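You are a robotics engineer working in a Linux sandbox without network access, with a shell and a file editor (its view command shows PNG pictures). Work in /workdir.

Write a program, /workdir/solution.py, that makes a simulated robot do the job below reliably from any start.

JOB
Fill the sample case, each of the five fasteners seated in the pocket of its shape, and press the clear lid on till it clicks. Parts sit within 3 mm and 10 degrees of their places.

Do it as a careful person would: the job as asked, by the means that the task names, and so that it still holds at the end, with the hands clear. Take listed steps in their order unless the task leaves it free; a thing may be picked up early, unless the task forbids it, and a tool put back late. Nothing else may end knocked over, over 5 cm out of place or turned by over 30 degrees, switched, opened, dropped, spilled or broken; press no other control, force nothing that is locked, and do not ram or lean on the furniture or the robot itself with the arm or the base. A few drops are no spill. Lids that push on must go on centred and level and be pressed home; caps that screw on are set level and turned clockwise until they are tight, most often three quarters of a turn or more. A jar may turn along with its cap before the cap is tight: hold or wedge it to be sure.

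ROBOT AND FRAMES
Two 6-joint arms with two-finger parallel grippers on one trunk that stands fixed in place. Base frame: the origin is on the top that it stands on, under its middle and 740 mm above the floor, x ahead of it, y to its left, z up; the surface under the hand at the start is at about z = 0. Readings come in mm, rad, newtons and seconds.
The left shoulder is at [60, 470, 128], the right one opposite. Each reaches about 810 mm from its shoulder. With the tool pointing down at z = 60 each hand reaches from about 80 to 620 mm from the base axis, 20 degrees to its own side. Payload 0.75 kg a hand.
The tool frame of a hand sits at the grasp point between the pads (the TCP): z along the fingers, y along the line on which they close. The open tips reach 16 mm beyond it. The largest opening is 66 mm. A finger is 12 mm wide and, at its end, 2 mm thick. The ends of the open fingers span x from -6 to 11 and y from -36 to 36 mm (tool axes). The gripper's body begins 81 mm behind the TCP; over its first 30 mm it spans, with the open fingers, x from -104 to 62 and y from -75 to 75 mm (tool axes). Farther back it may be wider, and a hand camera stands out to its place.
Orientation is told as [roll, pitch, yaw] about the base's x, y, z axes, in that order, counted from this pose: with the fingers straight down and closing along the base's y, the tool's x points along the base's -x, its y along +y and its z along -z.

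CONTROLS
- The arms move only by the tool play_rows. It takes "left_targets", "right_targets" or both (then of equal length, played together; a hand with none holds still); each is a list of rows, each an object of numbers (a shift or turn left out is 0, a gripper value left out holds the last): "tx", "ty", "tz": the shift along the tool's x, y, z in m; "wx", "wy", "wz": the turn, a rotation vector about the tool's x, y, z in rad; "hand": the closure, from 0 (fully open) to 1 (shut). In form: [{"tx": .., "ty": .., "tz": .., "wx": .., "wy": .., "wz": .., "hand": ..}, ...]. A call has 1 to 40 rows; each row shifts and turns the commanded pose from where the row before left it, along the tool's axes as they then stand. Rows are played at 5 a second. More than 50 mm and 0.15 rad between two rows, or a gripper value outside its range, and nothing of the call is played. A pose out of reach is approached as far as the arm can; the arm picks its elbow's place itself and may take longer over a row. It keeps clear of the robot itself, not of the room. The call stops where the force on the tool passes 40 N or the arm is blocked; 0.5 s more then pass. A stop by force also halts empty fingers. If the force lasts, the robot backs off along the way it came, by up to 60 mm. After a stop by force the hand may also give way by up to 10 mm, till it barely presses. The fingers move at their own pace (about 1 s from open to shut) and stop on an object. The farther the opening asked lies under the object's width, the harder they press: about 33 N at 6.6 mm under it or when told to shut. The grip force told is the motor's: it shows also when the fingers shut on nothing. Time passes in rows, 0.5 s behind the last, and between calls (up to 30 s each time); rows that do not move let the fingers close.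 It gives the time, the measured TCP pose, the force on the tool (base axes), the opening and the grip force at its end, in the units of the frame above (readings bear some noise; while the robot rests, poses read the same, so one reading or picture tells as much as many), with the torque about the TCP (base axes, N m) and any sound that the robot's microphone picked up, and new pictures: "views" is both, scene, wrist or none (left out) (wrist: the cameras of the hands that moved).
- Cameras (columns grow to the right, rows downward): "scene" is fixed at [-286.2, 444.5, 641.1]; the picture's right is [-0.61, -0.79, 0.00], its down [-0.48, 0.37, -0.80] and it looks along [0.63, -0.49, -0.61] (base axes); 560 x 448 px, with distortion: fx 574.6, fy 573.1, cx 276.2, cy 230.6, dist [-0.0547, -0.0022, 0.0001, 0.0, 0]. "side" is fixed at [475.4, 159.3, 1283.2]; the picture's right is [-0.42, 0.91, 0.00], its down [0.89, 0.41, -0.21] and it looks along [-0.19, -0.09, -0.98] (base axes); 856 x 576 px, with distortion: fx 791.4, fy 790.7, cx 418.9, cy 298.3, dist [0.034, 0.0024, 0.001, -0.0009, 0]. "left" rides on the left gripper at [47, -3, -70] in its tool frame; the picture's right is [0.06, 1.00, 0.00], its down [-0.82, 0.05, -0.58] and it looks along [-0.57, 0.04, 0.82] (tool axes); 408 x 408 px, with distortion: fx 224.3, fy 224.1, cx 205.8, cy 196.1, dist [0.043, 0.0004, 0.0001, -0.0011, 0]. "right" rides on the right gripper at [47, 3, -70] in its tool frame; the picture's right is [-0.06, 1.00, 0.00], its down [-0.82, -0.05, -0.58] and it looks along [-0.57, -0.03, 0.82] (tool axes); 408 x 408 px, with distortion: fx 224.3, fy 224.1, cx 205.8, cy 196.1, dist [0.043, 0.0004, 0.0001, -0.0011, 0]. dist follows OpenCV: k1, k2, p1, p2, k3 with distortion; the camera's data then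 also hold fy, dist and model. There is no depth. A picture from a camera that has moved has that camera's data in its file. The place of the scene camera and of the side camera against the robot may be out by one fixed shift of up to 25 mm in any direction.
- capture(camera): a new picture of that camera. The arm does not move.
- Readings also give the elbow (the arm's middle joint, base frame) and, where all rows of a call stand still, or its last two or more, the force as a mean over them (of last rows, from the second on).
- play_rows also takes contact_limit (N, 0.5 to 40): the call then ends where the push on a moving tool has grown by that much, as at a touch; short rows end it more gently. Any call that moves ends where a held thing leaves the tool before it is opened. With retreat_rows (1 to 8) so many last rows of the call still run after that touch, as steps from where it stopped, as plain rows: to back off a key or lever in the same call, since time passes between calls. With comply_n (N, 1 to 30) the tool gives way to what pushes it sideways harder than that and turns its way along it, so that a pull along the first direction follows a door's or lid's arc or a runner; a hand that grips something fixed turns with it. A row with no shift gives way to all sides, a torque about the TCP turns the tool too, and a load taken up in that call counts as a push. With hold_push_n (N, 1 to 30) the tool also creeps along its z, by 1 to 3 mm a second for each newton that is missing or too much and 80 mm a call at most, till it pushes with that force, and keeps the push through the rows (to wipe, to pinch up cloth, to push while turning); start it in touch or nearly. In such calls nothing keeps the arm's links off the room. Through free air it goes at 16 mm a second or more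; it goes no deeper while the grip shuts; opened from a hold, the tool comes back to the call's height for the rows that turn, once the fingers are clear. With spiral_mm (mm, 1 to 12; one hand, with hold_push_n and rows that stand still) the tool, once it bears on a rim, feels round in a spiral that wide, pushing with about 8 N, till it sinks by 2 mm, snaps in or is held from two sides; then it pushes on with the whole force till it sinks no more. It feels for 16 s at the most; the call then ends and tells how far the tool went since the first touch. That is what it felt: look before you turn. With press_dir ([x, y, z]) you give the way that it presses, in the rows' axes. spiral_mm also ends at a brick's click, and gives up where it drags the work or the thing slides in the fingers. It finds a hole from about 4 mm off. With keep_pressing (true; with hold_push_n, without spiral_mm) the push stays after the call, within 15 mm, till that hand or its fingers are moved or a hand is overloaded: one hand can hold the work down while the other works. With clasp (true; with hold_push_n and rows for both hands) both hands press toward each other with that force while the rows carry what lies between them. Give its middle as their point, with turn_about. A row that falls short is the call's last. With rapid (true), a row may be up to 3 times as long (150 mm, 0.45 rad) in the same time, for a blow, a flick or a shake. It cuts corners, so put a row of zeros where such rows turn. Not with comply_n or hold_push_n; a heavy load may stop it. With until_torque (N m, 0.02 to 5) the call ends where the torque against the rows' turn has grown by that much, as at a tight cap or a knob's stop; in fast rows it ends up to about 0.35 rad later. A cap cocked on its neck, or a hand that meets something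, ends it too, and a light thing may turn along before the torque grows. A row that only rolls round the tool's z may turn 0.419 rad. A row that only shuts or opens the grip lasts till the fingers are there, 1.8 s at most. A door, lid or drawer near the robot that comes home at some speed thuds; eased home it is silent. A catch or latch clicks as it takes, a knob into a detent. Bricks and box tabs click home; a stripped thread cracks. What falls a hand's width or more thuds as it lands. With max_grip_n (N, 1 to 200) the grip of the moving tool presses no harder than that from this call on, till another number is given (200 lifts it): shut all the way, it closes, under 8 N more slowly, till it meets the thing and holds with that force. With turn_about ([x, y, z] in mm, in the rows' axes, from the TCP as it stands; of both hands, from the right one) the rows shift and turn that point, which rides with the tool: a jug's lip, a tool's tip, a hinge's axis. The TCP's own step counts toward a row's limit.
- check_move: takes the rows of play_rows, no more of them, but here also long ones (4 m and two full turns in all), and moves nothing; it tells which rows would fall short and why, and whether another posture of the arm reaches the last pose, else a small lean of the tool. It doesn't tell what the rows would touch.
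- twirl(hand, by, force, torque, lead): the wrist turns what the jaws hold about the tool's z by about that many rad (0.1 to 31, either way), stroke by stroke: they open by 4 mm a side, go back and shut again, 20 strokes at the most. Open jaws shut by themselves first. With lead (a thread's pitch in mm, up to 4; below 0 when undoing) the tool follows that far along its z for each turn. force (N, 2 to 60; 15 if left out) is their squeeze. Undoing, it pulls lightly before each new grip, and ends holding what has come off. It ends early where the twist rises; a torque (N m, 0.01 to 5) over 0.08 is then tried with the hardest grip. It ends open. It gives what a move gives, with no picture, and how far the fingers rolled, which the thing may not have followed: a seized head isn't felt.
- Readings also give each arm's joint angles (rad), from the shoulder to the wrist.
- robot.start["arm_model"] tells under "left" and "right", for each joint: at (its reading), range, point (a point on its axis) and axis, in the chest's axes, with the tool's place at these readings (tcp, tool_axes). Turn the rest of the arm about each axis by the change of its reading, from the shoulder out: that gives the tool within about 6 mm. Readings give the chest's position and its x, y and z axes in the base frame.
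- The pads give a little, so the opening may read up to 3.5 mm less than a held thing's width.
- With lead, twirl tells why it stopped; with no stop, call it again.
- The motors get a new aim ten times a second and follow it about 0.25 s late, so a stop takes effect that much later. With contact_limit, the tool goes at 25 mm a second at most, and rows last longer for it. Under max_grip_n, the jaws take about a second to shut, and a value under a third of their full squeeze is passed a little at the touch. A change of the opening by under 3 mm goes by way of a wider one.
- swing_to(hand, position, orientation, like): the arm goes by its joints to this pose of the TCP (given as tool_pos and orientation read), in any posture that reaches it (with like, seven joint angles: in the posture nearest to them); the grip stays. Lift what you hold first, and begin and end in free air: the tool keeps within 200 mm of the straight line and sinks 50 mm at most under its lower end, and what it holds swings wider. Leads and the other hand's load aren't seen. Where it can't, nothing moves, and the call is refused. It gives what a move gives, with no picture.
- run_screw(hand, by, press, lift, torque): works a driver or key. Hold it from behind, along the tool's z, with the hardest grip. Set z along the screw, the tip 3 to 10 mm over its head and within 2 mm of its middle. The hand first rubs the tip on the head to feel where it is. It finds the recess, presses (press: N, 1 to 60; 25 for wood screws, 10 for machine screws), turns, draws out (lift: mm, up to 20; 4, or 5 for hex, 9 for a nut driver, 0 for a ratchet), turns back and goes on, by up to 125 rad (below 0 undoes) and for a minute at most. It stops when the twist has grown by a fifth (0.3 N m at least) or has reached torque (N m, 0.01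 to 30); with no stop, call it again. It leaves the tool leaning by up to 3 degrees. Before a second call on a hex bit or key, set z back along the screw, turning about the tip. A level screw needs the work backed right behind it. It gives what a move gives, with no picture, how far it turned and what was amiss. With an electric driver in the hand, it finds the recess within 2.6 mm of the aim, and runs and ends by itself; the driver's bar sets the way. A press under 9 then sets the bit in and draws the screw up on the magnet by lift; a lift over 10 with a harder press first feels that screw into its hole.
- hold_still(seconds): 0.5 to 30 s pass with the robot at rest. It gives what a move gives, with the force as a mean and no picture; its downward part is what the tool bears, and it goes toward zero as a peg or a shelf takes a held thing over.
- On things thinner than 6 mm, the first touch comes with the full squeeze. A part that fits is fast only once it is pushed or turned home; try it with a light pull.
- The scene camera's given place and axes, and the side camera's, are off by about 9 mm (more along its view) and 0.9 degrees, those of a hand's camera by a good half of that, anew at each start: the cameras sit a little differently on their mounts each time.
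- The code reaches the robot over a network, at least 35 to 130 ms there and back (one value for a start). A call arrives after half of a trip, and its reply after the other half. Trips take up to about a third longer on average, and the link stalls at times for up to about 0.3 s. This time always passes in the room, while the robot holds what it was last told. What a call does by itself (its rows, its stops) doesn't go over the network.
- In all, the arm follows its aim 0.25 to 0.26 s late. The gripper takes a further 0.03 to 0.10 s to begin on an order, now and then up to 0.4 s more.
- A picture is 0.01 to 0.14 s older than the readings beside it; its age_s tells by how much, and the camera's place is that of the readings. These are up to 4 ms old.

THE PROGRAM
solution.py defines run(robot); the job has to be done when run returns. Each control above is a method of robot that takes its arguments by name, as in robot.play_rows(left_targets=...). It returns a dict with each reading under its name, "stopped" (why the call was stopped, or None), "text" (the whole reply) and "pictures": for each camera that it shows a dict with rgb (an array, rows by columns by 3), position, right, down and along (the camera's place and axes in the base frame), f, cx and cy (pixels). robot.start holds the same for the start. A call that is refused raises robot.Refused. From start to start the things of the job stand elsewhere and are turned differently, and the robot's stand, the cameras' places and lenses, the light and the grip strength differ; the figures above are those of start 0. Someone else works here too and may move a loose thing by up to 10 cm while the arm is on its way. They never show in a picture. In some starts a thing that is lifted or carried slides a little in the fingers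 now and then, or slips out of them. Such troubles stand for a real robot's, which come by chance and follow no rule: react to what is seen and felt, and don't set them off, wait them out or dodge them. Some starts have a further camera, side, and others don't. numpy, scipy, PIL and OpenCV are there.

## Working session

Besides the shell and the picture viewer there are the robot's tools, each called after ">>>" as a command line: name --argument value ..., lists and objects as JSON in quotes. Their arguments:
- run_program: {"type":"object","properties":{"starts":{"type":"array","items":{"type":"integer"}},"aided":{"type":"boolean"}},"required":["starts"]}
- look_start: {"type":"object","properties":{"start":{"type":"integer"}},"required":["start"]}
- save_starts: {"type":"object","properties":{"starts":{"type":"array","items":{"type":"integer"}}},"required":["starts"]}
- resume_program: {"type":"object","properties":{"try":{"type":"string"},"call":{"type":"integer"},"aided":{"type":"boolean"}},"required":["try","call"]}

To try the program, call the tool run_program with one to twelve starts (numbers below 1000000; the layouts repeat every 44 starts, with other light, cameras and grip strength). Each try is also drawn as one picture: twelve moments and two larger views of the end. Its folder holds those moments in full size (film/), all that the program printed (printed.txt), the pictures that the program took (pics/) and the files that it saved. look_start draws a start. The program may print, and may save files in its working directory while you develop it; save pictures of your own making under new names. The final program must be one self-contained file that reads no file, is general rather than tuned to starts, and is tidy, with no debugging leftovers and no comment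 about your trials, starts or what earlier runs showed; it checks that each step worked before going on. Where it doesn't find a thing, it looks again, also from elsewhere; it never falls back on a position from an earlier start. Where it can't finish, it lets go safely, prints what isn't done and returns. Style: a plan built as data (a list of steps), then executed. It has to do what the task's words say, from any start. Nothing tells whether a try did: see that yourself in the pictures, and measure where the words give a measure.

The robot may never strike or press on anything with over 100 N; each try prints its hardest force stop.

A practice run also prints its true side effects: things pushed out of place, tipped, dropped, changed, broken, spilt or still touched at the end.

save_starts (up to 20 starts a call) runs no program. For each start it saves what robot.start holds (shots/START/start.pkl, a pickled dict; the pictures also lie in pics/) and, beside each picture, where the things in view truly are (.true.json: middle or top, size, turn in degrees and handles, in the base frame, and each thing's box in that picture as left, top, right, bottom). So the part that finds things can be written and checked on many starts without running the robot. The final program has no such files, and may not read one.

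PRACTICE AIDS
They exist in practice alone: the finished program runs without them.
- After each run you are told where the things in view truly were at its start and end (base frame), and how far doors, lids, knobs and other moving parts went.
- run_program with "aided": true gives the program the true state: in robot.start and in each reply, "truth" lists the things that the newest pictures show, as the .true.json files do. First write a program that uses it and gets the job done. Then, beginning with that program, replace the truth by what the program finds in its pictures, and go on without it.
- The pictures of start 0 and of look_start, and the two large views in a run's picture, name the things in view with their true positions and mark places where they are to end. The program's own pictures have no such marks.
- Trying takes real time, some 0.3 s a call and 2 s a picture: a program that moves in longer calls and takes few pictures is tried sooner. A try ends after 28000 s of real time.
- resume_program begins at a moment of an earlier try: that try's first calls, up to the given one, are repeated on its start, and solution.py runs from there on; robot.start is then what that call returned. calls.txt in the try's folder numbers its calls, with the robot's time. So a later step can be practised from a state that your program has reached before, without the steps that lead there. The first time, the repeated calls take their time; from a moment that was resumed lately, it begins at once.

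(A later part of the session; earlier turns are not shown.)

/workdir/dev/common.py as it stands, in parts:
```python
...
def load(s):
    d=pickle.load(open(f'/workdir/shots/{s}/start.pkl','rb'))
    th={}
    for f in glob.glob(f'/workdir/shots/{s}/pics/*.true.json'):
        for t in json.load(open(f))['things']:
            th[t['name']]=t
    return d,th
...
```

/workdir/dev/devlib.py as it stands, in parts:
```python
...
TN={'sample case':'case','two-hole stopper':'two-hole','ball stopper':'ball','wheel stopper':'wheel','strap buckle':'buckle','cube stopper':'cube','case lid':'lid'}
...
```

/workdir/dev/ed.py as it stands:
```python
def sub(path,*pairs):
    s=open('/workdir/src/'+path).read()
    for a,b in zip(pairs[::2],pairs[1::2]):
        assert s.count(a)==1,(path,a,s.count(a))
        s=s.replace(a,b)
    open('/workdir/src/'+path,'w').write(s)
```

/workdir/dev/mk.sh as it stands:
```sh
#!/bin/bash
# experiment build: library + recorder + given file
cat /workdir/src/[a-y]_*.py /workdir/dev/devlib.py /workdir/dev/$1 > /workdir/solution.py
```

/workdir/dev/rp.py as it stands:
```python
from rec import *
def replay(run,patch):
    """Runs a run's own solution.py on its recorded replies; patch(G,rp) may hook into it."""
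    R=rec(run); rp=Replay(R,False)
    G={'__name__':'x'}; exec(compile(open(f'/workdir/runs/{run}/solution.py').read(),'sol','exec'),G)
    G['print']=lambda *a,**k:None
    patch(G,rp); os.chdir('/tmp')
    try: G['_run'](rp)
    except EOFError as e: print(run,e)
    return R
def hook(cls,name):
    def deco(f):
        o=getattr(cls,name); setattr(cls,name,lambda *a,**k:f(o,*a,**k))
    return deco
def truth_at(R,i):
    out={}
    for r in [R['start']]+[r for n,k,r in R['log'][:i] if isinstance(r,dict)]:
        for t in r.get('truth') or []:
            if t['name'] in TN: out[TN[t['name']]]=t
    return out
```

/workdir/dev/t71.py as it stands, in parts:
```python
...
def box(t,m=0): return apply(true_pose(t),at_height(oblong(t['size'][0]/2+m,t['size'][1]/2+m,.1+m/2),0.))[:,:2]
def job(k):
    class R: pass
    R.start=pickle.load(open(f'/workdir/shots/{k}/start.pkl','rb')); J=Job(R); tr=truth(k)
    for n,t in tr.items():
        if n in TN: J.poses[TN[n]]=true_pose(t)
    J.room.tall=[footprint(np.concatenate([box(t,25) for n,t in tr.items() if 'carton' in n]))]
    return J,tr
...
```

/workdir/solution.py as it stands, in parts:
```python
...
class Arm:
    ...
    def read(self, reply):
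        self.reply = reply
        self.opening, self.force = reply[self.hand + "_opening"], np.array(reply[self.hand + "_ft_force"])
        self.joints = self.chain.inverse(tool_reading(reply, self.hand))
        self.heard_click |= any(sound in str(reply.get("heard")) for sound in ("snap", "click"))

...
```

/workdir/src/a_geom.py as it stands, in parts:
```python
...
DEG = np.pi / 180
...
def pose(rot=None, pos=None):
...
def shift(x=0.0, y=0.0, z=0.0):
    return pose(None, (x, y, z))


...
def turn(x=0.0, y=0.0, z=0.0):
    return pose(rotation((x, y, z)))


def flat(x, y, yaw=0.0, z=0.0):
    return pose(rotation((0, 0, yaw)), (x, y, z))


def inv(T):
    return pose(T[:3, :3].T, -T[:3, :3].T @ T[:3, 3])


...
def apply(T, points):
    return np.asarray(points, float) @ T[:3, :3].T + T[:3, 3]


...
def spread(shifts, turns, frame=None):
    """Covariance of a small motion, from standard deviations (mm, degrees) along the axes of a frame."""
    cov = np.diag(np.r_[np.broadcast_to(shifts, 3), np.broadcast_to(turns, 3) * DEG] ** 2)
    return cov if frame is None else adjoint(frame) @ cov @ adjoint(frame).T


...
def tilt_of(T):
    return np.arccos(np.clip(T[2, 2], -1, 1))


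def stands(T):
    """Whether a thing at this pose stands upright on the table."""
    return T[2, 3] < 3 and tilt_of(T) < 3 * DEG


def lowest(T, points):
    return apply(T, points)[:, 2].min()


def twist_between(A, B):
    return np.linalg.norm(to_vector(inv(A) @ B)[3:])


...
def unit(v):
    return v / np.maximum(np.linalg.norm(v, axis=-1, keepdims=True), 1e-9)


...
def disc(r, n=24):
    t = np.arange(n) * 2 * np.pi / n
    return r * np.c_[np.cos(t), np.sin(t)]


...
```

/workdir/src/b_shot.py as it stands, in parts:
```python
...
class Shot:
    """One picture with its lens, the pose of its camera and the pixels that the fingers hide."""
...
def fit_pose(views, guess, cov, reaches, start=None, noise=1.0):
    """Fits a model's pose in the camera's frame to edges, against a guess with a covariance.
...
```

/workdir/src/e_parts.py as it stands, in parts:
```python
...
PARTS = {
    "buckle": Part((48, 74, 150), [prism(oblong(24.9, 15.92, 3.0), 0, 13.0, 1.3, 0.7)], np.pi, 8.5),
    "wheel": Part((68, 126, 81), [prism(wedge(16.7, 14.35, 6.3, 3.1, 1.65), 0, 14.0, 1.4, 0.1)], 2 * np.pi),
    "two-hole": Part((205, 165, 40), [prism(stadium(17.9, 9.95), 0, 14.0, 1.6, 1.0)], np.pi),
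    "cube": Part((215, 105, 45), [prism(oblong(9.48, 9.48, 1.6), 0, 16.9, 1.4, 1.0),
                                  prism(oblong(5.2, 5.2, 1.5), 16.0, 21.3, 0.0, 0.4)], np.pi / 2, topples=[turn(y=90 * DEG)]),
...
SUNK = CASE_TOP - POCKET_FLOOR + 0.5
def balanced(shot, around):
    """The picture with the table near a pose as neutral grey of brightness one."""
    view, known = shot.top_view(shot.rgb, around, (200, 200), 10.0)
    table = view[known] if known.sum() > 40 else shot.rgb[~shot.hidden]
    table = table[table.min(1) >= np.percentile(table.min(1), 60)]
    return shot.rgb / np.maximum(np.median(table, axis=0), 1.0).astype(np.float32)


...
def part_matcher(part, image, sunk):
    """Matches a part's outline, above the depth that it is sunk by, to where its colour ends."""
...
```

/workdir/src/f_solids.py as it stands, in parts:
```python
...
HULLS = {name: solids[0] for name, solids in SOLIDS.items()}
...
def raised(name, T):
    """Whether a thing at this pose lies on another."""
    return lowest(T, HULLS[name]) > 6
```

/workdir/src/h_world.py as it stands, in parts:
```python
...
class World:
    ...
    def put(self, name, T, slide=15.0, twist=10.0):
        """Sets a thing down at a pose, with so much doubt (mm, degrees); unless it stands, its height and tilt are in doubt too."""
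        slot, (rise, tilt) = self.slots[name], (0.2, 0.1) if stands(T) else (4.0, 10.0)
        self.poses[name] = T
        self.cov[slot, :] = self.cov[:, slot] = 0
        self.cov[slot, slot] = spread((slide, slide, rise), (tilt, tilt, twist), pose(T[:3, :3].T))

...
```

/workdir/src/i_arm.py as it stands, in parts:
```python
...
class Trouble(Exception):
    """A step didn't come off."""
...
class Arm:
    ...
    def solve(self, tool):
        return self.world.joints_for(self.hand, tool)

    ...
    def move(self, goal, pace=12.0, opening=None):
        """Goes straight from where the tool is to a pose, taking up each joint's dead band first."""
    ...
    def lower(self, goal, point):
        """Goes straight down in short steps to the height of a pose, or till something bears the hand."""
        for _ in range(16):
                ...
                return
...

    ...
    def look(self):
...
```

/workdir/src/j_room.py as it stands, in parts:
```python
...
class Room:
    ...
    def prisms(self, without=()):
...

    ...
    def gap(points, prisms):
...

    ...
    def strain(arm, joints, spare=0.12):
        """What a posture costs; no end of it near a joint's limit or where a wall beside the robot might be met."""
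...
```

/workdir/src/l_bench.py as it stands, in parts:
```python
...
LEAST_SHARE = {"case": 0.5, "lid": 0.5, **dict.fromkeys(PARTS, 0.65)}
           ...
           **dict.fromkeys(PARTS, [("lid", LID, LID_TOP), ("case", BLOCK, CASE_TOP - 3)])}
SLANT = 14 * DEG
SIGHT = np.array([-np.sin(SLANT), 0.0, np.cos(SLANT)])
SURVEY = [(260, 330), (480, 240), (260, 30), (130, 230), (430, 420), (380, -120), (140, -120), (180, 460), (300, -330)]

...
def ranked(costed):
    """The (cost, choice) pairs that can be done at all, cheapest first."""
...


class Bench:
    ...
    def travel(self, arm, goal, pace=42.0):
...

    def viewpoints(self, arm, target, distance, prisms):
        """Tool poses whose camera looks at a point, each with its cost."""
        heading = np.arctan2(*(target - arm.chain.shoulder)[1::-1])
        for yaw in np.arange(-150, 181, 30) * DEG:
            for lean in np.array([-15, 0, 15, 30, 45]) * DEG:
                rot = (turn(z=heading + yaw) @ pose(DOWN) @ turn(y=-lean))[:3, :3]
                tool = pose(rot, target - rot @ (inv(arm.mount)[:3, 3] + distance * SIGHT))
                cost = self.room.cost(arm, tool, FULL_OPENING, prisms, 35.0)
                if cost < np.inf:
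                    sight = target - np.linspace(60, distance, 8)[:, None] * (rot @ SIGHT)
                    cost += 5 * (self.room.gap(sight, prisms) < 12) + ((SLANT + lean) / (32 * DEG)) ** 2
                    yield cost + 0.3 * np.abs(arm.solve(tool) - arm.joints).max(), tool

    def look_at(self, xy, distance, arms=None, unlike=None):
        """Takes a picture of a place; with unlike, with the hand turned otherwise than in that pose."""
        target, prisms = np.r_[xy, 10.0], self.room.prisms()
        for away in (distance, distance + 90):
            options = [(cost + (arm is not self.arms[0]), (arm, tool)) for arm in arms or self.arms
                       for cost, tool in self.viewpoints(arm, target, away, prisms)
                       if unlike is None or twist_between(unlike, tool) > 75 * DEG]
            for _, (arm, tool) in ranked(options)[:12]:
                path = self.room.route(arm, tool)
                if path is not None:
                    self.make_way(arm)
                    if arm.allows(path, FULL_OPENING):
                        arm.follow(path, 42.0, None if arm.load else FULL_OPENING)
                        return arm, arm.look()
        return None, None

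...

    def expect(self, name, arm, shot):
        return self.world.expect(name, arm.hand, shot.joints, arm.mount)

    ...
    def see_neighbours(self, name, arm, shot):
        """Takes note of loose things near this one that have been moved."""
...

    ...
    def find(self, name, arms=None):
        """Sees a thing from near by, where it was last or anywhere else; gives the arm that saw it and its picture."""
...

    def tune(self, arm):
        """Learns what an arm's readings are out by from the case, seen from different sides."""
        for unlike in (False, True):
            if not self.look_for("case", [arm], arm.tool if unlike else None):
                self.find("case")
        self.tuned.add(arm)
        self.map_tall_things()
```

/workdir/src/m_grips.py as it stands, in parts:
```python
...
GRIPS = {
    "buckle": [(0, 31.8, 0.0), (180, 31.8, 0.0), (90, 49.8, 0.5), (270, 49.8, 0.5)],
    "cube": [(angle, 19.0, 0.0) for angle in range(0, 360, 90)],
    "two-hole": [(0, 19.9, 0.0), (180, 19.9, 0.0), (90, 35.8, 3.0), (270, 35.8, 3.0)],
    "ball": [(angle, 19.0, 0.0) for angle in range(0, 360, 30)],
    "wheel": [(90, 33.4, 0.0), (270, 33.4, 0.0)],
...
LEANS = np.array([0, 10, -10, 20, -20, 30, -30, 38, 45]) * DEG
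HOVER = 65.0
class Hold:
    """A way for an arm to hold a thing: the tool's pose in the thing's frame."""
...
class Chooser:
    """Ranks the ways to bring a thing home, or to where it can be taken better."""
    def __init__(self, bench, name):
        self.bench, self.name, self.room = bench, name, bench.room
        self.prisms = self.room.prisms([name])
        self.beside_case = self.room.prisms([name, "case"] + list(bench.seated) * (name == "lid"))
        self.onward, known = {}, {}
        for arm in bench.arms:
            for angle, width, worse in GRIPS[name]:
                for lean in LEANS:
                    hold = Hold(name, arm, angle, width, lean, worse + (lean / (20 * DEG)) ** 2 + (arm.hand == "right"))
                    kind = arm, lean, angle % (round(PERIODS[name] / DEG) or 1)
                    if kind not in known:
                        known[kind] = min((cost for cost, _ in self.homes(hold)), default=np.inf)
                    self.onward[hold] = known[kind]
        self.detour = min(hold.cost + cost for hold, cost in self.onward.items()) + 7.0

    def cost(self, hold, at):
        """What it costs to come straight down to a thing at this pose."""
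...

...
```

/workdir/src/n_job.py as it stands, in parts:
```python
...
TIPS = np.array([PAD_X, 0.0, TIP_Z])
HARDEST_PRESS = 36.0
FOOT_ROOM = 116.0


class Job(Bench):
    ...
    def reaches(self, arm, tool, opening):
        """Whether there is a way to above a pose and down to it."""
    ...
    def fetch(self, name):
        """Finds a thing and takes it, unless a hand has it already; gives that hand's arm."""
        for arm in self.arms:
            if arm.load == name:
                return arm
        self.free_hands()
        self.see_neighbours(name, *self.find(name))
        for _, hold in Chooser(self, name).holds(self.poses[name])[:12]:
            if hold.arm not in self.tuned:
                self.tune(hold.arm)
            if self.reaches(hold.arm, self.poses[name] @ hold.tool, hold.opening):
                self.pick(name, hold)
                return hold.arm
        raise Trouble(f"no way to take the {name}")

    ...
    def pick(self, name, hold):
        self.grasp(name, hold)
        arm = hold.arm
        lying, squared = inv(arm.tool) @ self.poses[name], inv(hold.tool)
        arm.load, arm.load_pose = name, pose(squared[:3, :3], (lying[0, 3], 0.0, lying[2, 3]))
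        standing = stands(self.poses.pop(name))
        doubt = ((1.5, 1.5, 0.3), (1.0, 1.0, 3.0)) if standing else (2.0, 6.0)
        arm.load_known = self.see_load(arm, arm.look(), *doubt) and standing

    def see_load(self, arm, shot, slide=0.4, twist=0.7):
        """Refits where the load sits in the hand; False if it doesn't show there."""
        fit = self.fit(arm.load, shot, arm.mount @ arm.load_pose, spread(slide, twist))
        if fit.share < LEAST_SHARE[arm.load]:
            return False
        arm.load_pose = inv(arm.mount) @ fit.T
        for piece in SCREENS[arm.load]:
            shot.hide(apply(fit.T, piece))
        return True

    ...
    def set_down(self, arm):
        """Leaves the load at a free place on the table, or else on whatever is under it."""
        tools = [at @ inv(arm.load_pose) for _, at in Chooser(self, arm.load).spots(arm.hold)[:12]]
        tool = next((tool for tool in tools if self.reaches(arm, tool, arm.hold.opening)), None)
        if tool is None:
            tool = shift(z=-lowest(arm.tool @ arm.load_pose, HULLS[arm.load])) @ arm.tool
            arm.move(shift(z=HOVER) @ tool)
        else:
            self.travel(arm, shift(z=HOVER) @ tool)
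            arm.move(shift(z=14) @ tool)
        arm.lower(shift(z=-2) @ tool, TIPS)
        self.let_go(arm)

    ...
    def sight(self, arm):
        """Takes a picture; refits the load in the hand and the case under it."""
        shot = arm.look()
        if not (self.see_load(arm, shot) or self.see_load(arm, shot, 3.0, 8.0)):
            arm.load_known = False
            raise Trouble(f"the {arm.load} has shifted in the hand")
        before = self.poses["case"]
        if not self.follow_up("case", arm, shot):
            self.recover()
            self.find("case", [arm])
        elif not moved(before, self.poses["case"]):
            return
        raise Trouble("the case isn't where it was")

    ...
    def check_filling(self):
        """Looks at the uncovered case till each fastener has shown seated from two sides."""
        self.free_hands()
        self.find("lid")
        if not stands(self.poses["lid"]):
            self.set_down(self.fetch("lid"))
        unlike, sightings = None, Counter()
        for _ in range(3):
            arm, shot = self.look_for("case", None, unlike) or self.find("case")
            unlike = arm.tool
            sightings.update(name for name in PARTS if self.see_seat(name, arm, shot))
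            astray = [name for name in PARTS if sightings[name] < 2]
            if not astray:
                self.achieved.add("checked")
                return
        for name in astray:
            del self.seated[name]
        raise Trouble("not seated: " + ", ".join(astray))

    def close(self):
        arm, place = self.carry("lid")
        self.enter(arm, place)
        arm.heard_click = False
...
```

```bash
cd /workdir/dev; cat > t81.py <<'EOF'
import pickle,numpy as np
for kind in ('load','seat'):
    res=pickle.load(open(f'/tmp/res_{kind}.pkl','rb')); print('==',kind)
    for n in ('ball','cube','buckle','wheel','two-hole'):
        A=[r for r in res if r[2]==n and r[4] is not None]
        e=np.array([r[9]-r[4] for r in A]); print(n,len(A),'tilt err pct',np.percentile(e,[0,10,50,90,100]).round(1),'narrow share',np.percentile([r[5] for r in A],[0,5,20,50]).round(2))
        for r in A:
            if (r[5]<.88 or r[4]>5 or (r[9]>7 and n=='ball' and r[3]>35)) : print('   %s %d view %.0f true %d narrow %.2f/%d wide %.2f/%d tilt %.0f (%.0f) sd %.1f'%(r[0],r[1],*r[3:]))
EOF
python t81.py
```

```text
== load
ball 261 tilt err pct [-2.2 -0.5  0.9  5.4 21.1] narrow share [0.6  0.81 0.92 1.  ]
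   032_start30 246 view 7 true 2 narrow 0.88/49 wide 0.93/51 tilt 12 (11) sd 13.8
   032_start30 251 view 6 true 4 narrow 0.83/49 wide 0.87/52 tilt 12 (7) sd 9.2
   032_start30 255 view 6 true 4 narrow 0.75/44 wide 0.82/49 tilt 3 (11) sd 5.9
   032_start30 271 view 6 true 4 narrow 0.85/50 wide 1.00/59 tilt 2 (11) sd 6.3
   033_start22 291 view 10 true 1 narrow 0.84/37 wide 1.00/44 tilt 8 (9) sd 7.9
   033_start22 294 view 9 true 1 narrow 0.84/37 wide 1.00/34 tilt 1 (1) sd 12.0
   033_start22 296 view 9 true 1 narrow 0.84/37 wide 1.00/42 tilt 7 (7) sd 8.0
   033_start22 300 view 9 true 0 narrow 0.84/37 wide 0.93/40 tilt 8 (8) sd 8.8
   033_start32 276 view 47 true 1 narrow 0.85/50 wide 0.90/56 tilt 4 (8) sd 4.3
   034_start12 156 view 29 true 13 narrow 0.69/35 wide 1.00/52 tilt 13 (13) sd 2.2
   034_start12 158 view 28 true 13 narrow 0.70/35 wide 1.00/52 tilt 11 (11) sd 2.2
   034_start12 163 view 28 true 13 narrow 0.70/35 wide 1.00/51 tilt 12 (12) sd 2.2
   034_start12 181 view 28 true 13 narrow 0.70/35 wide 1.00/52 tilt 12 (12) sd 2.2
   034_start12 207 view 29 true 13 narrow 1.00/35 wide 1.00/37 tilt 12 (12) sd 2.8
   034_start12 326 view 27 true 16 narrow 0.64/36 wide 1.00/59 tilt 16 (16) sd 2.2
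   034_start17 369 view 30 true 25 narrow 0.64/14 wide 1.00/28 tilt 23 (11) sd 5.6
   034_start17 431 view 30 true 0 narrow 0.87/20 wide 0.96/25 tilt 6 (7) sd 4.3
   034_start30 51 view 8 true 0 narrow 0.81/42 wide 0.98/51 tilt 13 (18) sd 6.6
   034_start30 247 view 8 true 0 narrow 0.86/44 wide 0.94/49 tilt 10 (10) sd 5.5
   034_start30 250 view 8 true 1 narrow 0.81/43 wide 1.00/52 tilt 10 (14) sd 6.2
   034_start30 252 view 8 true 0 narrow 0.77/41 wide 0.94/50 tilt 6 (9) sd 7.2
   034_start30 256 view 8 true 0 narrow 0.85/45 wide 0.94/50 tilt 9 (19) sd 8.1
   034_start30 275 view 8 true 1 narrow 0.79/42 wide 0.92/48 tilt 22 (9) sd 6.9
   034_start30 397 view 25 true 7 narrow 0.97/28 wide 1.00/29 tilt 8 (8) sd 5.8
   034_start30 429 view 8 true 0 narrow 0.87/46 wide 0.90/47 tilt 3 (13) sd 7.7
   034_start30 432 view 8 true 1 narrow 0.86/44 wide 0.92/49 tilt 9 (9) sd 7.2
   034_start30 434 view 8 true 1 narrow 0.79/41 wide 1.00/51 tilt 16 (16) sd 7.4
   034_start30 439 view 8 true 1 narrow 0.85/45 wide 1.00/53 tilt 22 (5) sd 8.8
   034_start32 232 view 29 true 0 narrow 0.87/20 wide 0.91/21 tilt 2 (2) sd 7.7
   034_start32 343 view 29 true 14 narrow 0.60/25 wide 0.93/41 tilt 17 (17) sd 3.2
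   034_start32 345 view 30 true 8 narrow 0.81/35 wide 1.00/44 tilt 9 (10) sd 3.6
   034_start32 350 view 30 true 7 narrow 0.81/35 wide 0.98/42 tilt 11 (11) sd 3.7
   034_start32 370 view 30 true 7 narrow 0.79/34 wide 0.92/33 tilt 12 (9) sd 5.7
cube 28 tilt err pct [-0.8 -0.2  2.   4.3  5.4] narrow share [0.84 0.89 0.97 1.  ]
   033_start29 211 view 25 true 0 narrow 0.84/53 wide 0.95/59 tilt 4 (3) sd 2.9
buckle 33 tilt err pct [-1.4 -0.5  0.3  0.9  1.4] narrow share [0.56 0.76 0.9  0.99]
   032_start11 137 view 5 true 3 narrow 0.56/104 wide 1.00/182 tilt 4 (4) sd 1.2
   033_start26 60 view 17 true 1 narrow 0.79/140 wide 1.00/174 tilt 1 (1) sd 1.0
   033_start32 71 view 68 true 1 narrow 0.79/107 wide 0.81/110 tilt 1 (1) sd 0.6
   033_start32 75 view 68 true 1 narrow 0.82/112 wide 0.85/117 tilt 0 (0) sd 0.5
   033_start34 98 view 28 true 1 narrow 0.73/125 wide 1.00/172 tilt 1 (1) sd 0.7
wheel 33 tilt err pct [-0.7  0.1  0.8  2.6  5.5] narrow share [0.84 0.91 0.98 0.99]
   033_start21 111 view 28 true 0 narrow 0.84/111 wide 0.84/112 tilt 1 (1) sd 2.3
two-hole 28 tilt err pct [-0.8 -0.1  1.8  9.9 13.6] narrow share [0.7  0.8  0.91 0.98]
   033_start23 142 view 18 true 0 narrow 0.76/70 wide 1.00/94 tilt 13 (14) sd 2.0
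   033_start31 172 view 18 true 0 narrow 0.70/62 wide 0.96/85 tilt 13 (5) sd 2.0
== seat
ball 105 tilt err pct [-40.4  -6.4   1.6   9.8  21.6] narrow share [0.42 0.72 0.92 1.  ]
   032_start12 313 view 19 true 6 narrow 0.92/61 wide 0.94/68 tilt 8 (4) sd 9.6
   032_start12 319 view 6 true 6 narrow 1.00/39 wide 1.00/39 tilt 2 (6) sd 13.7
   032_start12 322 view 11 true 6 narrow 1.00/42 wide 1.00/42 tilt 1 (4) sd 16.5
   032_start17 334 view 21 true 8 narrow 1.00/55 wide 1.00/64 tilt 19 (3) sd 8.4
   032_start17 340 view 5 true 8 narrow 1.00/40 wide 1.00/40 tilt 1 (2) sd 14.1
   032_start17 343 view 5 true 8 narrow 1.00/37 wide 1.00/37 tilt 1 (4) sd 17.2
   033_start26 295 view 18 true 7 narrow 0.86/60 wide 0.99/69 tilt 13 (8) sd 6.3
   033_start26 301 view 5 true 7 narrow 1.00/38 wide 1.00/38 tilt 0 (1) sd 16.9
   033_start26 304 view 15 true 7 narrow 1.00/40 wide 1.00/40 tilt 1 (3) sd 16.6
   033_start27 318 view 27 true 9 narrow 0.84/43 wide 1.00/52 tilt 8 (8) sd 3.7
   033_start27 324 view 7 true 9 narrow 1.00/42 wide 1.00/42 tilt 1 (8) sd 17.9
   033_start27 327 view 7 true 9 narrow 1.00/41 wide 1.00/41 tilt 1 (4) sd 13.1
   033_start32 310 view 33 true 7 narrow 0.73/43 wide 0.90/52 tilt 9 (9) sd 2.6
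   033_start32 317 view 7 true 7 narrow 1.00/43 wide 1.00/43 tilt 1 (8) sd 14.5
   033_start32 320 view 16 true 7 narrow 1.00/39 wide 1.00/39 tilt 2 (3) sd 17.5
   034_start12 191 view 19 true 13 narrow 1.00/68 wide 1.00/74 tilt 9 (2) sd 8.3
   034_start12 440 view 10 true 13 narrow 0.93/66 wide 0.97/69 tilt 9 (8) sd 5.0
   034_start12 442 view 52 true 13 narrow 0.83/30 wide 1.00/37 tilt 9 (10) sd 7.5
   034_start12 444 view 54 true 13 narrow 0.71/25 wide 1.00/38 tilt 12 (12) sd 6.2
   034_start17 436 view 11 true 42 narrow 0.77/48 wide 1.00/39 tilt 41 (3) sd 4.3
   034_start17 438 view 53 true 42 narrow 0.42/15 wide 0.78/29 tilt 26 (25) sd 5.2
   034_start17 440 view 53 true 42 narrow 0.53/20 wide 1.00/38 tilt 38 (7) sd 12.0
   034_start26 429 view 10 true 42 narrow 0.82/55 wide 1.00/45 tilt 43 (7) sd 4.4
   034_start26 431 view 55 true 42 narrow 0.58/22 wide 0.97/36 tilt 24 (13) sd 13.2
   034_start26 433 view 54 true 42 narrow 0.78/28 wide 1.00/37 tilt 12 (15) sd 8.2
   034_start30 99 view 56 true 2 narrow 0.87/33 wide 0.89/33 tilt 2 (2) sd 6.9
   034_start32 129 view 33 true 4 narrow 0.78/46 wide 0.89/49 tilt 6 (6) sd 2.7
   034_start32 376 view 14 true 42 narrow 0.84/52 wide 0.87/54 tilt 2 (6) sd 13.8
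   034_start32 378 view 53 true 42 narrow 0.64/23 wide 0.89/31 tilt 22 (21) sd 8.8
   034_start32 380 view 53 true 42 narrow 0.64/23 wide 0.97/34 tilt 21 (19) sd 13.0
cube 18 tilt err pct [ 1.3  1.6  3.3  9.  13.7] narrow share [0.94 0.95 1.   1.  ]
buckle 17 tilt err pct [0.5 0.8 1.8 3.1 3.4] narrow share [0.99 1.   1.   1.  ]
wheel 15 tilt err pct [1.1 2.5 5.9 7.7 9.8] narrow share [0.98 0.99 1.   1.  ]
two-hole 15 tilt err pct [ 1.   1.6  3.6 10.  10.6] narrow share [0.88 0.92 0.99 1.  ]
```

```bash
cd /workdir; awk '$1>=298 && $1<=365' runs/034_start12/exp.txt | cut -c1-190; echo; awk '$1>=350 && $1<=400' runs/034_start17/exp.txt | cut -c1-190; echo;  awk '$1>=320 && $1<=372' runs/034_start32/exp.txt | cut -c1-190; echo; awk '$1>=128 && $1<=170' runs/033_start23/exp.txt | cut -c1-190;  awk '$1>=158 && $1<=200' runs/033_start31/exp.txt | cut -c1-190
```

```text
308   set down ball (195,214,0,-0°)
311   find ball (195,214,0,-0°) (195,216,-0,-1°) calls 3 ball 0.75/43 ball 0.79/45 ball 0.75/42 ball 0.79/44 ball 1.00/53
312   pick ball left (195,216,-0,-1°) lean 0 r 287 t=379
323     opening 17.4 tips 6.5 [-2.70 -0.00  0.09  0.19  0.23 -0.09] ball 1.00/64 ball 1.00/69 ball 1.00/55
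326     sight  slid [-0.21  2.27 -1.33 14.21  0.99  1.21] F-0 tips 5.4 ball 0.64/36 ball 0.98/58 case 0.97/90
328     sight [-0.87  1.52 24.42 -0.04 -0.10  0.42] [-1.13  1.86 24.61 -0.03 -0.07  0.41] F-0 tips 5.4 ball 0.91/53 case 0.95/92
333     sight [ 0.30 -0.10 10.34 -0.07  0.19 -0.43] [ 0.43 -0.14 10.06  0.02  0.21 -0.43] F3 tips 5.3 ball 1.00/58 case 0.89/68
347     sight [-1.37  0.34  2.30  0.39  0.70 -0.61] [-1.71  0.63  1.84  0.43  0.74 -0.75] F2 tips 5.3 ball 0.91/53 case 0.85/62
351 >> settled [-1.82  0.94  0.84] [-0.40  1.40 11.90]
358     seat ball True 0.96/66 [-0.52  0.00  0.31]
358 >> TRUTH 3 {'name': 'ball stopper', 'centre': [219.0, 119.0, 26.0], 'size': [19.0, 19.0, 21.0], 'yaw': -130.0, 'tilt': 0, 'foot_top_z': [15.0, 36.0]}
361   find ball (217,121,15,178° TILT 0) (218,122,16,178° TILT 5) calls 3 ball 0.72/47 ball 0.73/47 ball 0.75/47 ball 0.68/39 ball 0.97/57
362   pick ball left (218,122,16,178° TILT 5) lean 0 r 382 t=433

354     seat ball True 1.00/57 [-0.57 -0.56  0.07]
354 >> TRUTH 3 {'name': 'ball stopper', 'centre': [204.0, 174.0, 26.0], 'size': [19.0, 19.0, 21.0], 'yaw': 167.0, 'tilt': 0, 'foot_top_z': [15.0, 36.0]}
357   find ball (209,177,15,11° TILT 0) (209,176,17,11° TILT 4) calls 3 ball 0.79/52 ball 0.78/53 ball 0.49/30 ball 0.61/37 ball 0.98/60
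358   pick ball left (209,176,17,11° TILT 4) lean 0 r 329 t=417
369     opening 17.4 tips 6.3 [ 0.30  0.00  0.28  0.00  0.00  0.00] ball 1.00/62 ball 1.00/51 ball 0.64/14
384   set down ball (217,96,0,60°)
387   find ball (217,96,0,60°) (213,101,-0,61°) calls 3 ball 0.79/46 ball 0.79/46 ball 0.78/45 ball 0.79/45 ball 1.00/54
388   pick ball left (213,101,-0,61°) lean 0 r 399 t=457
398     opening 17.2 tips 7.1 [-0.62  0.11 -0.57  0.25  0.05  0.09] ball 1.00/60 ball 1.00/62 ball 0.95/40

325   set down ball (189,59,0,60°)
328   find ball (189,59,0,60°) (187,62,-0,59°) calls 3 ball 0.81/47 ball 0.79/46 ball 0.74/43 ball 0.78/45 ball 1.00/53
329   pick ball left (187,62,-0,59°) lean 0 r 427 t=389
340     opening 17.4 tips 6.4 [-0.19  0.12  0.18  0.06  0.10 -0.04] ball 1.00/59 ball 1.00/61 ball 0.93/39
343     sight  slid [ 0.42 -1.27 -1.13 -7.18 -0.96  1.08] F-1 tips 6.2 ball 0.60/25 ball 0.79/34 case 0.83/106
345     sight [ 1.34 -1.61 27.74 -0.68 -0.54  0.56] [ 1.76 -1.83 27.34 -0.75 -0.63  0.54] F0 tips 6.2 ball 0.81/35 case 0.89/139
350     sight [-0.68 -0.45 10.82  0.04 -0.10 -0.42] [-0.73 -0.60 10.58  0.12 -0.09 -0.43] F3 tips 6.3 ball 0.81/35 case 0.92/139
370     sight [ 0.04 -0.22  2.37  0.51 -0.03 -0.68] [ 0.08 -0.37  2.11  0.53 -0.03 -0.65] F3 tips 6.3 ball 0.79/34 case 0.96/132
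371 >> tilted

130   find two-hole (531,281,0,14°) (531,281,0,14°) calls 3 two- 1.00/86 two- 1.00/86
131   pick two-hole left (531,282,0,14°) lean 10 r 508 t=160
142     opening 18.9 tips 6.3 [ 0.74 -0.07  0.33 -0.03  0.59 -0.33] two- 0.96/88 two- 0.95/126 two- 0.76/70
145     sight  slid [ 0.27  0.01  0.24 -0.02  0.01  0.19] F0 tips 6.1 two- 1.00/94 case 0.97/100
147     sight [ 0.36  1.06 24.80  0.44  0.17  0.40] [ 0.15  1.04 24.89  0.38  0.19  0.44] F4 tips 5.8 two- 1.00/94 case 0.95/121
152     sight [ 0.48 -0.63 10.33 -0.14 -0.12 -0.44] [ 0.37 -0.64 10.38 -0.29 -0.21 -0.34] F4 tips 5.5 two- 0.98/92 case 0.95/120
159   find two-hole (188,1,-0,88°) (251,-56,-0,81°) calls 3 two- 1.00/72 two- 0.39/29 two- 1.00/71 two- 1.00/71
160   pick two-hole left (251,-56,-0,81°) lean 10 r 560 t=189
172     opening 18.7 tips 6.6 [ 1.33  0.05  0.03 -0.39 -0.24 -0.39] two- 0.93/94 two- 0.84/117 two- 0.70/62
175     sight  slid [-0.13  0.03  0.10  0.31  0.11 -0.14] F0 tips 6.6 two- 1.00/90 case 0.75/86
177     sight [ 0.35  0.19 25.17 -0.01 -0.05 -0.06] [ 0.48  0.23 24.43  0.20  0.03 -0.18] F3 tips 6.4 two- 1.00/90 case 0.89/119
181     sight [-0.31  0.20 10.69  0.18  0.08 -0.20] [-0.52  0.23 10.64  0.23  0.10 -0.10] F3 tips 6.3 two- 1.00/90 case 0.90/114
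```

```bash
cd /workdir/dev; cat > t82.py <<'EOF'
from rp import *
V=pickle.load(open('/tmp/tv.pkl','rb'))
def shot_of(d):
    sh=Shot(d['pic']); sh.pose=d['pose']; sh.hidden=np.unpackbits(d['hidden'])[:408*408].reshape(408,408).astype(bool); return sh
MID=shift(z=9.); ROLLS=[MID@turn(*w)@inv(MID) for w in [(0,0),*disc(20*DEG,6),*disc(42*DEG,10)]]
def rolled(shots,T,sunk,tw=12.,pen=.1):
    ms=[part_matcher(PARTS['ball'],balanced(s,flat(*T[:2,3])),sunk) for s in shots]; out=[]
    for roll in ROLLS:
        P,cov,sh=T@roll,spread(1.5,(tw,tw,1),MID),[]
        for s,m in zip(shots,ms):
            f=fit_pose([(s,m)],inv(s.pose)@P,cov,(8,5,3,2)); P,cov=s.pose@f.T,f.cov+spread(1.,.3); sh.append(f.share)
        out.append((np.mean(sh)-pen*tilt_of(inv(T)@P),tilt_of(P)/DEG,sh,P))
    return sorted(out,key=lambda o:-o[0])
O=[d for d in V if d['kind']=='seat' and d['name']=='ball' and d['run'].startswith('034') and unit(inv(d['guess'])[:3,3]-(0,0,9))[2]<.72]
for a,b in zip(O[::2],O[1::2]):
    T=a['pose']@a['guess']; s=''
    for sunk in (SUNK,3.):
        r=rolled([shot_of(a),shot_of(b)],T,sunk); s+=' | '+' '.join('%.0f° %.2f %.2f;'%(o[1],*o[2]) for o in r[:2])
    print(a['run'],a['i'],b['i'],'true',a['tilt'],s)
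for d in V:
    if d['kind']=='load' and d['name']=='ball' and d['share']<.9 and unit(inv(d['guess'])[:3,3]-(0,0,9))[2]<.94:
        T=d['pose']@d['guess']; r=rolled([shot_of(d)],T,SUNK+15-T[2,3] if 10<T[2,3]<23 else -1)
        print(d['run'],d['i'],'true',d['tilt'],'narrow %.2f'%d['share'],' '.join('%.0f° %.2f;'%(o[1],*o[2]) for o in r[:3]))
EOF
timeout 500 python t82.py
```

```text
034_start12 110 112 true 0  | 1° 1.00 1.00; 1° 1.00 1.00; | 0° 1.00 0.92; 1° 0.98 0.94;
034_start12 442 444 true 13  | 11° 1.00 1.00; 12° 1.00 1.00; | 11° 1.00 1.00; 12° 1.00 1.00;
034_start17 111 113 true 3  | 5° 1.00 1.00; 4° 1.00 0.97; | 5° 0.98 0.96; 4° 0.96 0.96;
034_start17 438 440 true 42  | 43° 1.00 1.00; 43° 1.00 1.00; | 43° 0.96 1.00; 44° 0.93 1.00;
034_start26 95 97 true 3  | 2° 1.00 1.00; 2° 1.00 1.00; | 2° 1.00 1.00; 2° 1.00 1.00;
034_start26 431 433 true 42  | 40° 0.97 1.00; 42° 0.97 1.00; | 40° 0.98 1.00; 42° 0.98 1.00;
034_start27 96 98 true 0  | 1° 1.00 1.00; 2° 1.00 1.00; | 1° 0.98 1.00; 2° 0.98 1.00;
034_start27 427 429 true 3  | 1° 1.00 0.95; 2° 1.00 0.95; | 3° 0.98 0.98; 4° 0.98 0.98;
034_start30 97 99 true 2  | 2° 1.00 0.89; 1° 1.00 0.89; | 1° 1.00 0.86; 1° 1.00 0.86;
034_start30 459 461 true 0  | 0° 1.00 1.00; 1° 1.00 1.00; | 0° 1.00 0.96; 1° 1.00 0.94;
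034_start32 378 380 true 42  | 16° 0.76 0.97; 40° 0.89 0.92; | 45° 0.88 0.98; 17° 0.73 1.00;
033_start19 297 true 0 narrow 0.89 5° 0.98; 0° 0.97; 3° 0.97;
033_start21 273 true 0 narrow 0.89 2° 1.00; 1° 0.98; 2° 0.97;
033_start32 276 true 1 narrow 0.85 14° 0.94; 4° 0.90; 1° 0.89;
034_start12 156 true 13 narrow 0.69 13° 1.00; 13° 1.00; 13° 1.00;
034_start12 158 true 13 narrow 0.70 11° 1.00; 12° 1.00; 12° 1.00;
034_start12 163 true 13 narrow 0.70 11° 1.00; 12° 1.00; 12° 1.00;
034_start12 181 true 13 narrow 0.70 12° 1.00; 12° 1.00; 12° 1.00;
034_start12 326 true 16 narrow 0.64 16° 1.00; 16° 1.00; 15° 0.95;
034_start17 369 true 25 narrow 0.64 24° 1.00; 29° 0.96; 30° 0.93;
034_start17 431 true 0 narrow 0.87 12° 1.00; 6° 0.96; 8° 0.92;
034_start26 57 true 0 narrow 0.89 1° 0.94; 1° 0.94; 2° 0.94;
034_start32 232 true 0 narrow 0.87 8° 0.96; 7° 0.92; 3° 0.91;
034_start32 343 true 14 narrow 0.60 16° 0.91; 18° 0.91; 18° 0.89;
034_start32 345 true 8 narrow 0.81 9° 1.00; 12° 0.95; 11° 0.93;
034_start32 350 true 7 narrow 0.81 11° 0.95; 12° 0.96; 13° 0.95;
034_start32 370 true 7 narrow 0.79 9° 0.89; 14° 0.85; 12° 0.83;
```

```bash
cd /workdir/dev; python - <<'EOF'
from ed import sub
sub('l_bench.py',
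'''SLANT = 14 * DEG
SIGHT = np.array([-np.sin(SLANT), 0.0, np.cos(SLANT)])
''','''# The angles from the fingers' direction at which a hand's camera looks down on a thing, or aslant at it.
STEEP, ASLANT = 14 * DEG, 48 * DEG
BALL_MIDDLE = shift(z=9.0)
ROLLS = [BALL_MIDDLE @ turn(*way) @ inv(BALL_MIDDLE) for way in [(0.0, 0.0), *disc(20 * DEG, 6), *disc(42 * DEG, 10)]]
''',
'''    def viewpoints(self, arm, target, distance, prisms):
        """Tool poses whose camera looks at a point, each with its cost."""
        heading = np.arctan2(*(target - arm.chain.shoulder)[1::-1])
''','''    def viewpoints(self, arm, target, distance, slant, prisms):
        """Tool poses whose camera looks at a point, each with its cost."""
        heading, sight = np.arctan2(*(target - arm.chain.shoulder)[1::-1]), turn(y=-slant)[:3, 2]
''',
'distance * SIGHT))','distance * sight))',
'''                    sight = target - np.linspace(60, distance, 8)[:, None] * (rot @ SIGHT)
                    cost += 5 * (self.room.gap(sight, prisms) < 12) + ((SLANT + lean) / (32 * DEG)) ** 2''',
'''                    line = target - np.linspace(60, distance, 8)[:, None] * (rot @ sight)
                    cost += 5 * (self.room.gap(line, prisms) < 12) + ((STEEP + lean) / (32 * DEG)) ** 2''',
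'def look_at(self, xy, distance, arms=None, unlike=None):','def look_at(self, xy, distance, arms=None, unlike=None, slant=STEEP):',
'self.viewpoints(arm, target, away, prisms)','self.viewpoints(arm, target, away, slant, prisms)',
'''    def expect(self, name, arm, shot):''',
'''    def fit_rolled(self, shots, near):
        """Fits the ball, which may have rolled any way from a pose, to pictures in turn; gives the fit to the last."""
        fits = []
        for roll in ROLLS:
            T, cov, score = near @ roll, spread(1.5, (12.0, 12.0, 1.0), BALL_MIDDLE), 0.0
            for shot in shots:
                fit = self.fit("ball", shot, inv(shot.pose) @ T, cov)
                T, cov, score = shot.pose @ fit.T, fit.cov + spread(1.0, 0.3), score + fit.share / len(shots)
            fits.append((score - 0.06 * tilt_of(inv(near) @ T), fit))
        return max(fits, key=lambda item: item[0])[1]

    def expect(self, name, arm, shot):''',
'''    def tune(self, arm):''',
'''    def see_lean(self):
        """The ball's pose, from two looks aslant, in which its knob stands out and shows how it leans."""
        near, shots, unlike = self.poses["ball"], [], None
        for _ in range(2):
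            arm, shot = self.look_at(near[:2, 3], 200.0, self.tuned, unlike, ASLANT)
            if shot is not None:
                shots.append(shot)
                unlike = arm.tool
        fit = self.fit_rolled(shots, near) if shots else None
        if fit is None or fit.share < LEAST_SHARE["ball"]:
            raise Trouble("it doesn't show how the ball leans")
        return shots[-1].pose @ fit.T

    def tune(self, arm):''')
sub('n_job.py',
'''        self.see_neighbours(name, *self.find(name))
''','''        self.see_neighbours(name, *self.find(name))
        if name == "ball" and not stands(self.poses[name]):
            self.world.put(name, self.see_lean())
''',
'''arm.look(), *doubt) and standing''','''arm.look(), *doubt) and (standing or name == "ball")''',
'''        """Refits where the load sits in the hand; False if it doesn't show there."""
        fit = self.fit(arm.load, shot, arm.mount @ arm.load_pose, spread(slide, twist))
''','''        """Refits where the load sits in the hand, allowing for a slip once it is off the table; False if it doesn't show."""
        guess = arm.mount @ arm.load_pose
        fit = self.fit(arm.load, shot, guess, spread(slide, twist))
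        if fit.share < 0.8 and raised(arm.load, shot.pose @ guess):
            slid = self.fit_rolled([shot], shot.pose @ guess) if arm.load == "ball" else self.fit(arm.load, shot, guess, spread(3.0, 8.0))
            fit = slid if slid.share > fit.share + 0.1 else fit
''',
'''        if not (self.see_load(arm, shot) or self.see_load(arm, shot, 3.0, 8.0)):''','''        if not self.see_load(arm, shot):''',
'''        tools = [at @ inv(arm.load_pose) for _, at in Chooser(self, arm.load).spots(arm.hold)[:12]]
        tool = next((tool for tool in tools if self.reaches(arm, tool, arm.hold.opening)), None)
        if tool is None:
            tool = shift(z=-lowest(arm.tool @ arm.load_pose, HULLS[arm.load])) @ arm.tool
            arm.move(shift(z=HOVER) @ tool)
        else:
            self.travel(arm, shift(z=HOVER) @ tool)
            arm.move(shift(z=14) @ tool)
        arm.lower(shift(z=-2) @ tool, TIPS)
''','''        def tool(at, height):
            return shift(z=height) @ at @ inv(arm.load_pose)

        spots = Chooser(self, arm.load).spots(arm.hold)[:12]
        spot = next((at for _, at in spots if self.reaches(arm, tool(at, 0.0), arm.hold.opening)), None)
        if spot is None:
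            spot = shift(z=-lowest(arm.tool @ arm.load_pose, HULLS[arm.load])) @ arm.tool @ arm.load_pose
            arm.move(tool(spot, HOVER))
        else:
            self.travel(arm, tool(spot, HOVER))
            self.see_load(arm, arm.look())
            arm.move(tool(spot, 14.0))
        arm.lower(tool(spot, -2.0), TIPS)
''',
'''        """Looks at the uncovered case till each fastener has shown seated from two sides."""''',
'''        """Looks at the uncovered case till each fastener has shown seated from two sides, and the ball upright."""''',
'''            if not astray:
                self.achieved.add("checked")
                return
        for name in astray:
            del self.seated[name]
        raise Trouble("not seated: " + ", ".join(astray))
''','''            if not astray:
                break
        if not astray and tilt_of(self.see_lean()) > MOST_LEAN:
            astray = ["ball"]
        for name in astray:
            del self.seated[name]
        if astray:
            raise Trouble("not seated: " + ", ".join(astray))
        self.achieved.add("checked")
''',
'FOOT_ROOM = 116.0\n','FOOT_ROOM = 116.0\nMOST_LEAN = 6.5 * DEG\n')
sub('m_grips.py','''                for lean in LEANS:
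                    hold = Hold(name''','''                for lean in LEANS[LEANS >= 0] if name == "ball" else LEANS:
                    hold = Hold(name''')
EOF
sed -i 's/spot = next((at/place = next((at/; s/if spot is None:/if place is None:/; s/            spot = shift(z=-lowest/            place = shift(z=-lowest/; s/tool(spot, /tool(place, /' ../src/n_job.py; grep -n 'spot' ../src/n_job.py; cat t71.py
```

```text
120:        spots = Chooser(self, arm.load).spots(arm.hold)[:12]
121:        place = next((at for _, at in spots if self.reaches(arm, tool(at, 0.0), arm.hold.opening)), None)
"""How often a shifted fastener is left without a hold or a viewpoint."""
from rec import *
import json,sys
def truth(k):
    out={}
    for f in glob.glob(f'/workdir/shots/{k}/pics/*.true.json'):
        d=json.load(open(f))
        for t in (d if isinstance(d,list) else d['things']): out[t['name']+('%d'%t['size'][0] if 'carton' in t['name'] else '')]=t
    return out
def box(t,m=0): return apply(true_pose(t),at_height(oblong(t['size'][0]/2+m,t['size'][1]/2+m,.1+m/2),0.))[:,:2]
def job(k):
    class R: pass
    R.start=pickle.load(open(f'/workdir/shots/{k}/start.pkl','rb')); J=Job(R); tr=truth(k)
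    for n,t in tr.items():
        if n in TN: J.poses[TN[n]]=true_pose(t)
    J.room.tall=[footprint(np.concatenate([box(t,25) for n,t in tr.items() if 'carton' in n]))]
    return J,tr
if __name__=='__main__':
  rng=np.random.default_rng(int(sys.argv[1])); tot=bad=blind=0
  for k in range(int(sys.argv[1]),44,2):
    J,tr=job(k)
    for name in PARTS:
        home=J.poses[name]; prisms=J.room.prisms([name]); real=[(box(t),200) for n,t in tr.items() if TN.get(n)!=name]+J.room.fixed
        holds=[Hold(name,a,ang,w,l,0) for l in LEANS for a in J.arms for ang,w,_ in GRIPS[name]]
        for _ in range(8):
            a=rng.uniform(0,7); at=shift(*(rng.uniform(50,100)*np.array([np.cos(a),np.sin(a)])))@home@turn(z=rng.uniform(-.25,.25))
            if J.room.gap(apply(at,HULLS[name])*(1,1,0),real)<10: continue
            tot+=1
            ok=any(J.room.cost(h.arm,at@h.tool,h.opening,prisms)<np.inf and J.room.strain(h.arm,h.arm.solve(shift(z=HOVER+5)@at@h.tool))<np.inf for h in holds)
            see=any(True for arm in J.arms for _ in J.viewpoints(arm,np.r_[at[:2,3],10],LOOK_FROM[name],prisms))
            bad+=not ok; blind+=not see
            if not(ok and see): print(k,name,at[:2,3].round(),'yaw %.0f'%(yaw_of(at)/DEG),'r',[round(a.radius(at)) for a in J.arms],'gap %.0f'%J.room.gap(apply(at,HULLS[name])*(1,1,0),real),'tall %.0f'%outside(J.room.tall[0],at[:2,3]),'' if ok else 'NO HOLD','' if see else 'BLIND',flush=True)
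  print(tot,bad,blind)
```

```bash
cd /workdir/dev; sed -i "s/J.room.tall=\[footprint(np.concatenate(\[box(t,25) for n,t in tr.items() if 'carton' in n\]))\]/cart=[box(t,25) for n,t in tr.items() if 'carton' in n]; J.room.tall=[footprint(np.concatenate(cart))] if cart else [disc(5)+(900,900)]/; s/LOOK_FROM\[name\],prisms/LOOK_FROM[name],STEEP,prisms/" t71.py; cat > t83.py <<'EOF'
from t71 import *
rng=np.random.default_rng(0); c=Counter()
for k in range(int(sys.argv[1]),44,2):
    J,tr=job(k); name='ball'
    tgt=np.r_[apply(J.poses['case'],(0,-26,0))[:2],10]
    V=ranked(list(J.viewpoints(J.arms[0],tgt,200.,ASLANT,J.room.prisms())))
    V2=[v for v in V if twist_between(V[0][1],v[1])>75*DEG]
    def ang(t): return np.degrees(np.arccos(unit((t@inv(J.arms[0].mount))[:3,3]-tgt-(0,0,14))[2]))
    print(k,'views',len(V),'%.1f %.1f angles %.0f %.0f twist %.0f'%(V[0][0],V2[0][0],ang(V[0][1]),ang(V2[0][1]),twist_between(V[0][1],V2[0][1])/DEG),end=' ; ')
    home=J.poses[name]; prisms=J.room.prisms([name]); real=[(box(t),200) for n,t in tr.items() if TN.get(n)!=name]+J.room.fixed
    holds=[(l,Hold(name,a,ang,w,l,0)) for l in LEANS for a in J.arms for ang,w,_ in GRIPS[name]]
    for j in range(10):
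        a=rng.uniform(0,7); at=shift(*((j>0)*rng.uniform(50,100)*np.array([np.cos(a),np.sin(a)])))@home
        if J.room.gap(apply(at,HULLS[name])*(1,1,0),real)<10: continue
        def ok(H): return any(J.room.cost(h.arm,at@h.tool,h.opening,prisms)<np.inf and J.room.strain(h.arm,h.arm.solve(shift(z=HOVER+5)@at@h.tool))<np.inf for l,h in H)
        p=ok([x for x in holds if x[0]>=0]); c['tot']+=1
        if not p: q=ok([x for x in holds if x[0]<0]); c['neg only' if q else 'none']+=1; print(j,at[:2,3].round(),q,end='')
    print()
print(c)
EOF
(timeout 560 python t83.py 0 > /tmp/o0 2>&1 &  timeout 560 python t83.py 1 >/tmp/o1 2>&1; wait); cat /tmp/o0 /tmp/o1
```

```text
0 views 33 0.1 0.4 angles 35 35 twist 90 ; 
2 views 35 0.2 0.3 angles 35 35 twist 90 ; 
4 views 32 0.2 0.4 angles 35 35 twist 90 ; 4 [571.  69.] False
6 views 31 0.1 0.4 angles 35 35 twist 90 ; 
8 views 35 0.3 0.3 angles 35 35 twist 90 ; 
10 views 35 0.2 0.4 angles 35 35 twist 90 ; 
12 views 35 0.2 0.4 angles 35 35 twist 90 ; 
14 views 37 0.2 0.3 angles 35 35 twist 90 ; 
16 views 30 0.2 0.3 angles 35 35 twist 90 ; 
18 views 17 0.6 1.0 angles 51 51 twist 180 ; 
20 views 29 0.2 0.3 angles 35 35 twist 90 ; 
22 views 38 0.2 0.4 angles 35 35 twist 90 ; 
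24 views 34 0.2 0.3 angles 35 35 twist 90 ; 
26 views 31 0.2 0.4 angles 35 35 twist 90 ; 
28 views 32 0.2 0.3 angles 35 35 twist 90 ; 
30 views 22 0.5 1.6 angles 51 51 twist 90 ; 
32 views 37 0.1 0.4 angles 35 35 twist 90 ; 
34 views 34 0.2 0.4 angles 35 35 twist 90 ; 
36 views 35 0.2 0.3 angles 35 35 twist 90 ; 
38 views 38 0.2 0.3 angles 35 35 twist 90 ; 
40 views 36 0.2 0.3 angles 35 35 twist 90 ; 
42 views 38 0.2 0.3 angles 35 35 twist 90 ; 
Counter({'tot': 158, 'none': 1})
1 views 38 0.2 0.4 angles 35 35 twist 90 ; 
3 views 33 0.3 0.3 angles 35 35 twist 90 ; 
5 views 27 0.2 0.7 angles 35 35 twist 90 ; 
7 views 37 0.2 0.4 angles 35 35 twist 90 ; 
9 views 18 0.8 0.9 angles 51 51 twist 150 ; 
11 views 23 0.6 0.7 angles 35 35 twist 120 ; 
13 views 33 0.2 0.3 angles 35 35 twist 90 ; 
15 views 30 0.2 0.4 angles 35 35 twist 90 ; 
17 views 33 0.2 0.4 angles 35 35 twist 90 ; 
19 views 31 0.2 0.4 angles 35 35 twist 90 ; 8 [620.  17.] False
21 views 33 0.1 0.4 angles 35 35 twist 90 ; 
23 views 24 0.3 0.6 angles 35 35 twist 180 ; 
25 views 32 0.4 0.5 angles 35 35 twist 90 ; 
27 views 32 0.2 0.4 angles 35 35 twist 90 ; 
29 views 35 0.2 0.4 angles 35 35 twist 90 ; 
31 views 29 0.3 0.3 angles 35 35 twist 90 ; 
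33 views 34 0.2 0.4 angles 35 35 twist 90 ; 
35 views 27 0.2 0.4 angles 35 35 twist 90 ; 
37 views 34 0.3 0.3 angles 35 35 twist 90 ; 
39 views 33 0.2 0.4 angles 35 35 twist 90 ; 
41 views 32 0.2 0.4 angles 35 35 twist 90 ; 
43 views 19 0.4 2.9 angles 51 35 twist 91 ; 
Counter({'tot': 167, 'none': 1})
```

```bash
cd /workdir/dev; bash mk.sh log.py; python -c "import ast;ast.parse(open('/workdir/solution.py').read())"
```

```text
(no output)
```

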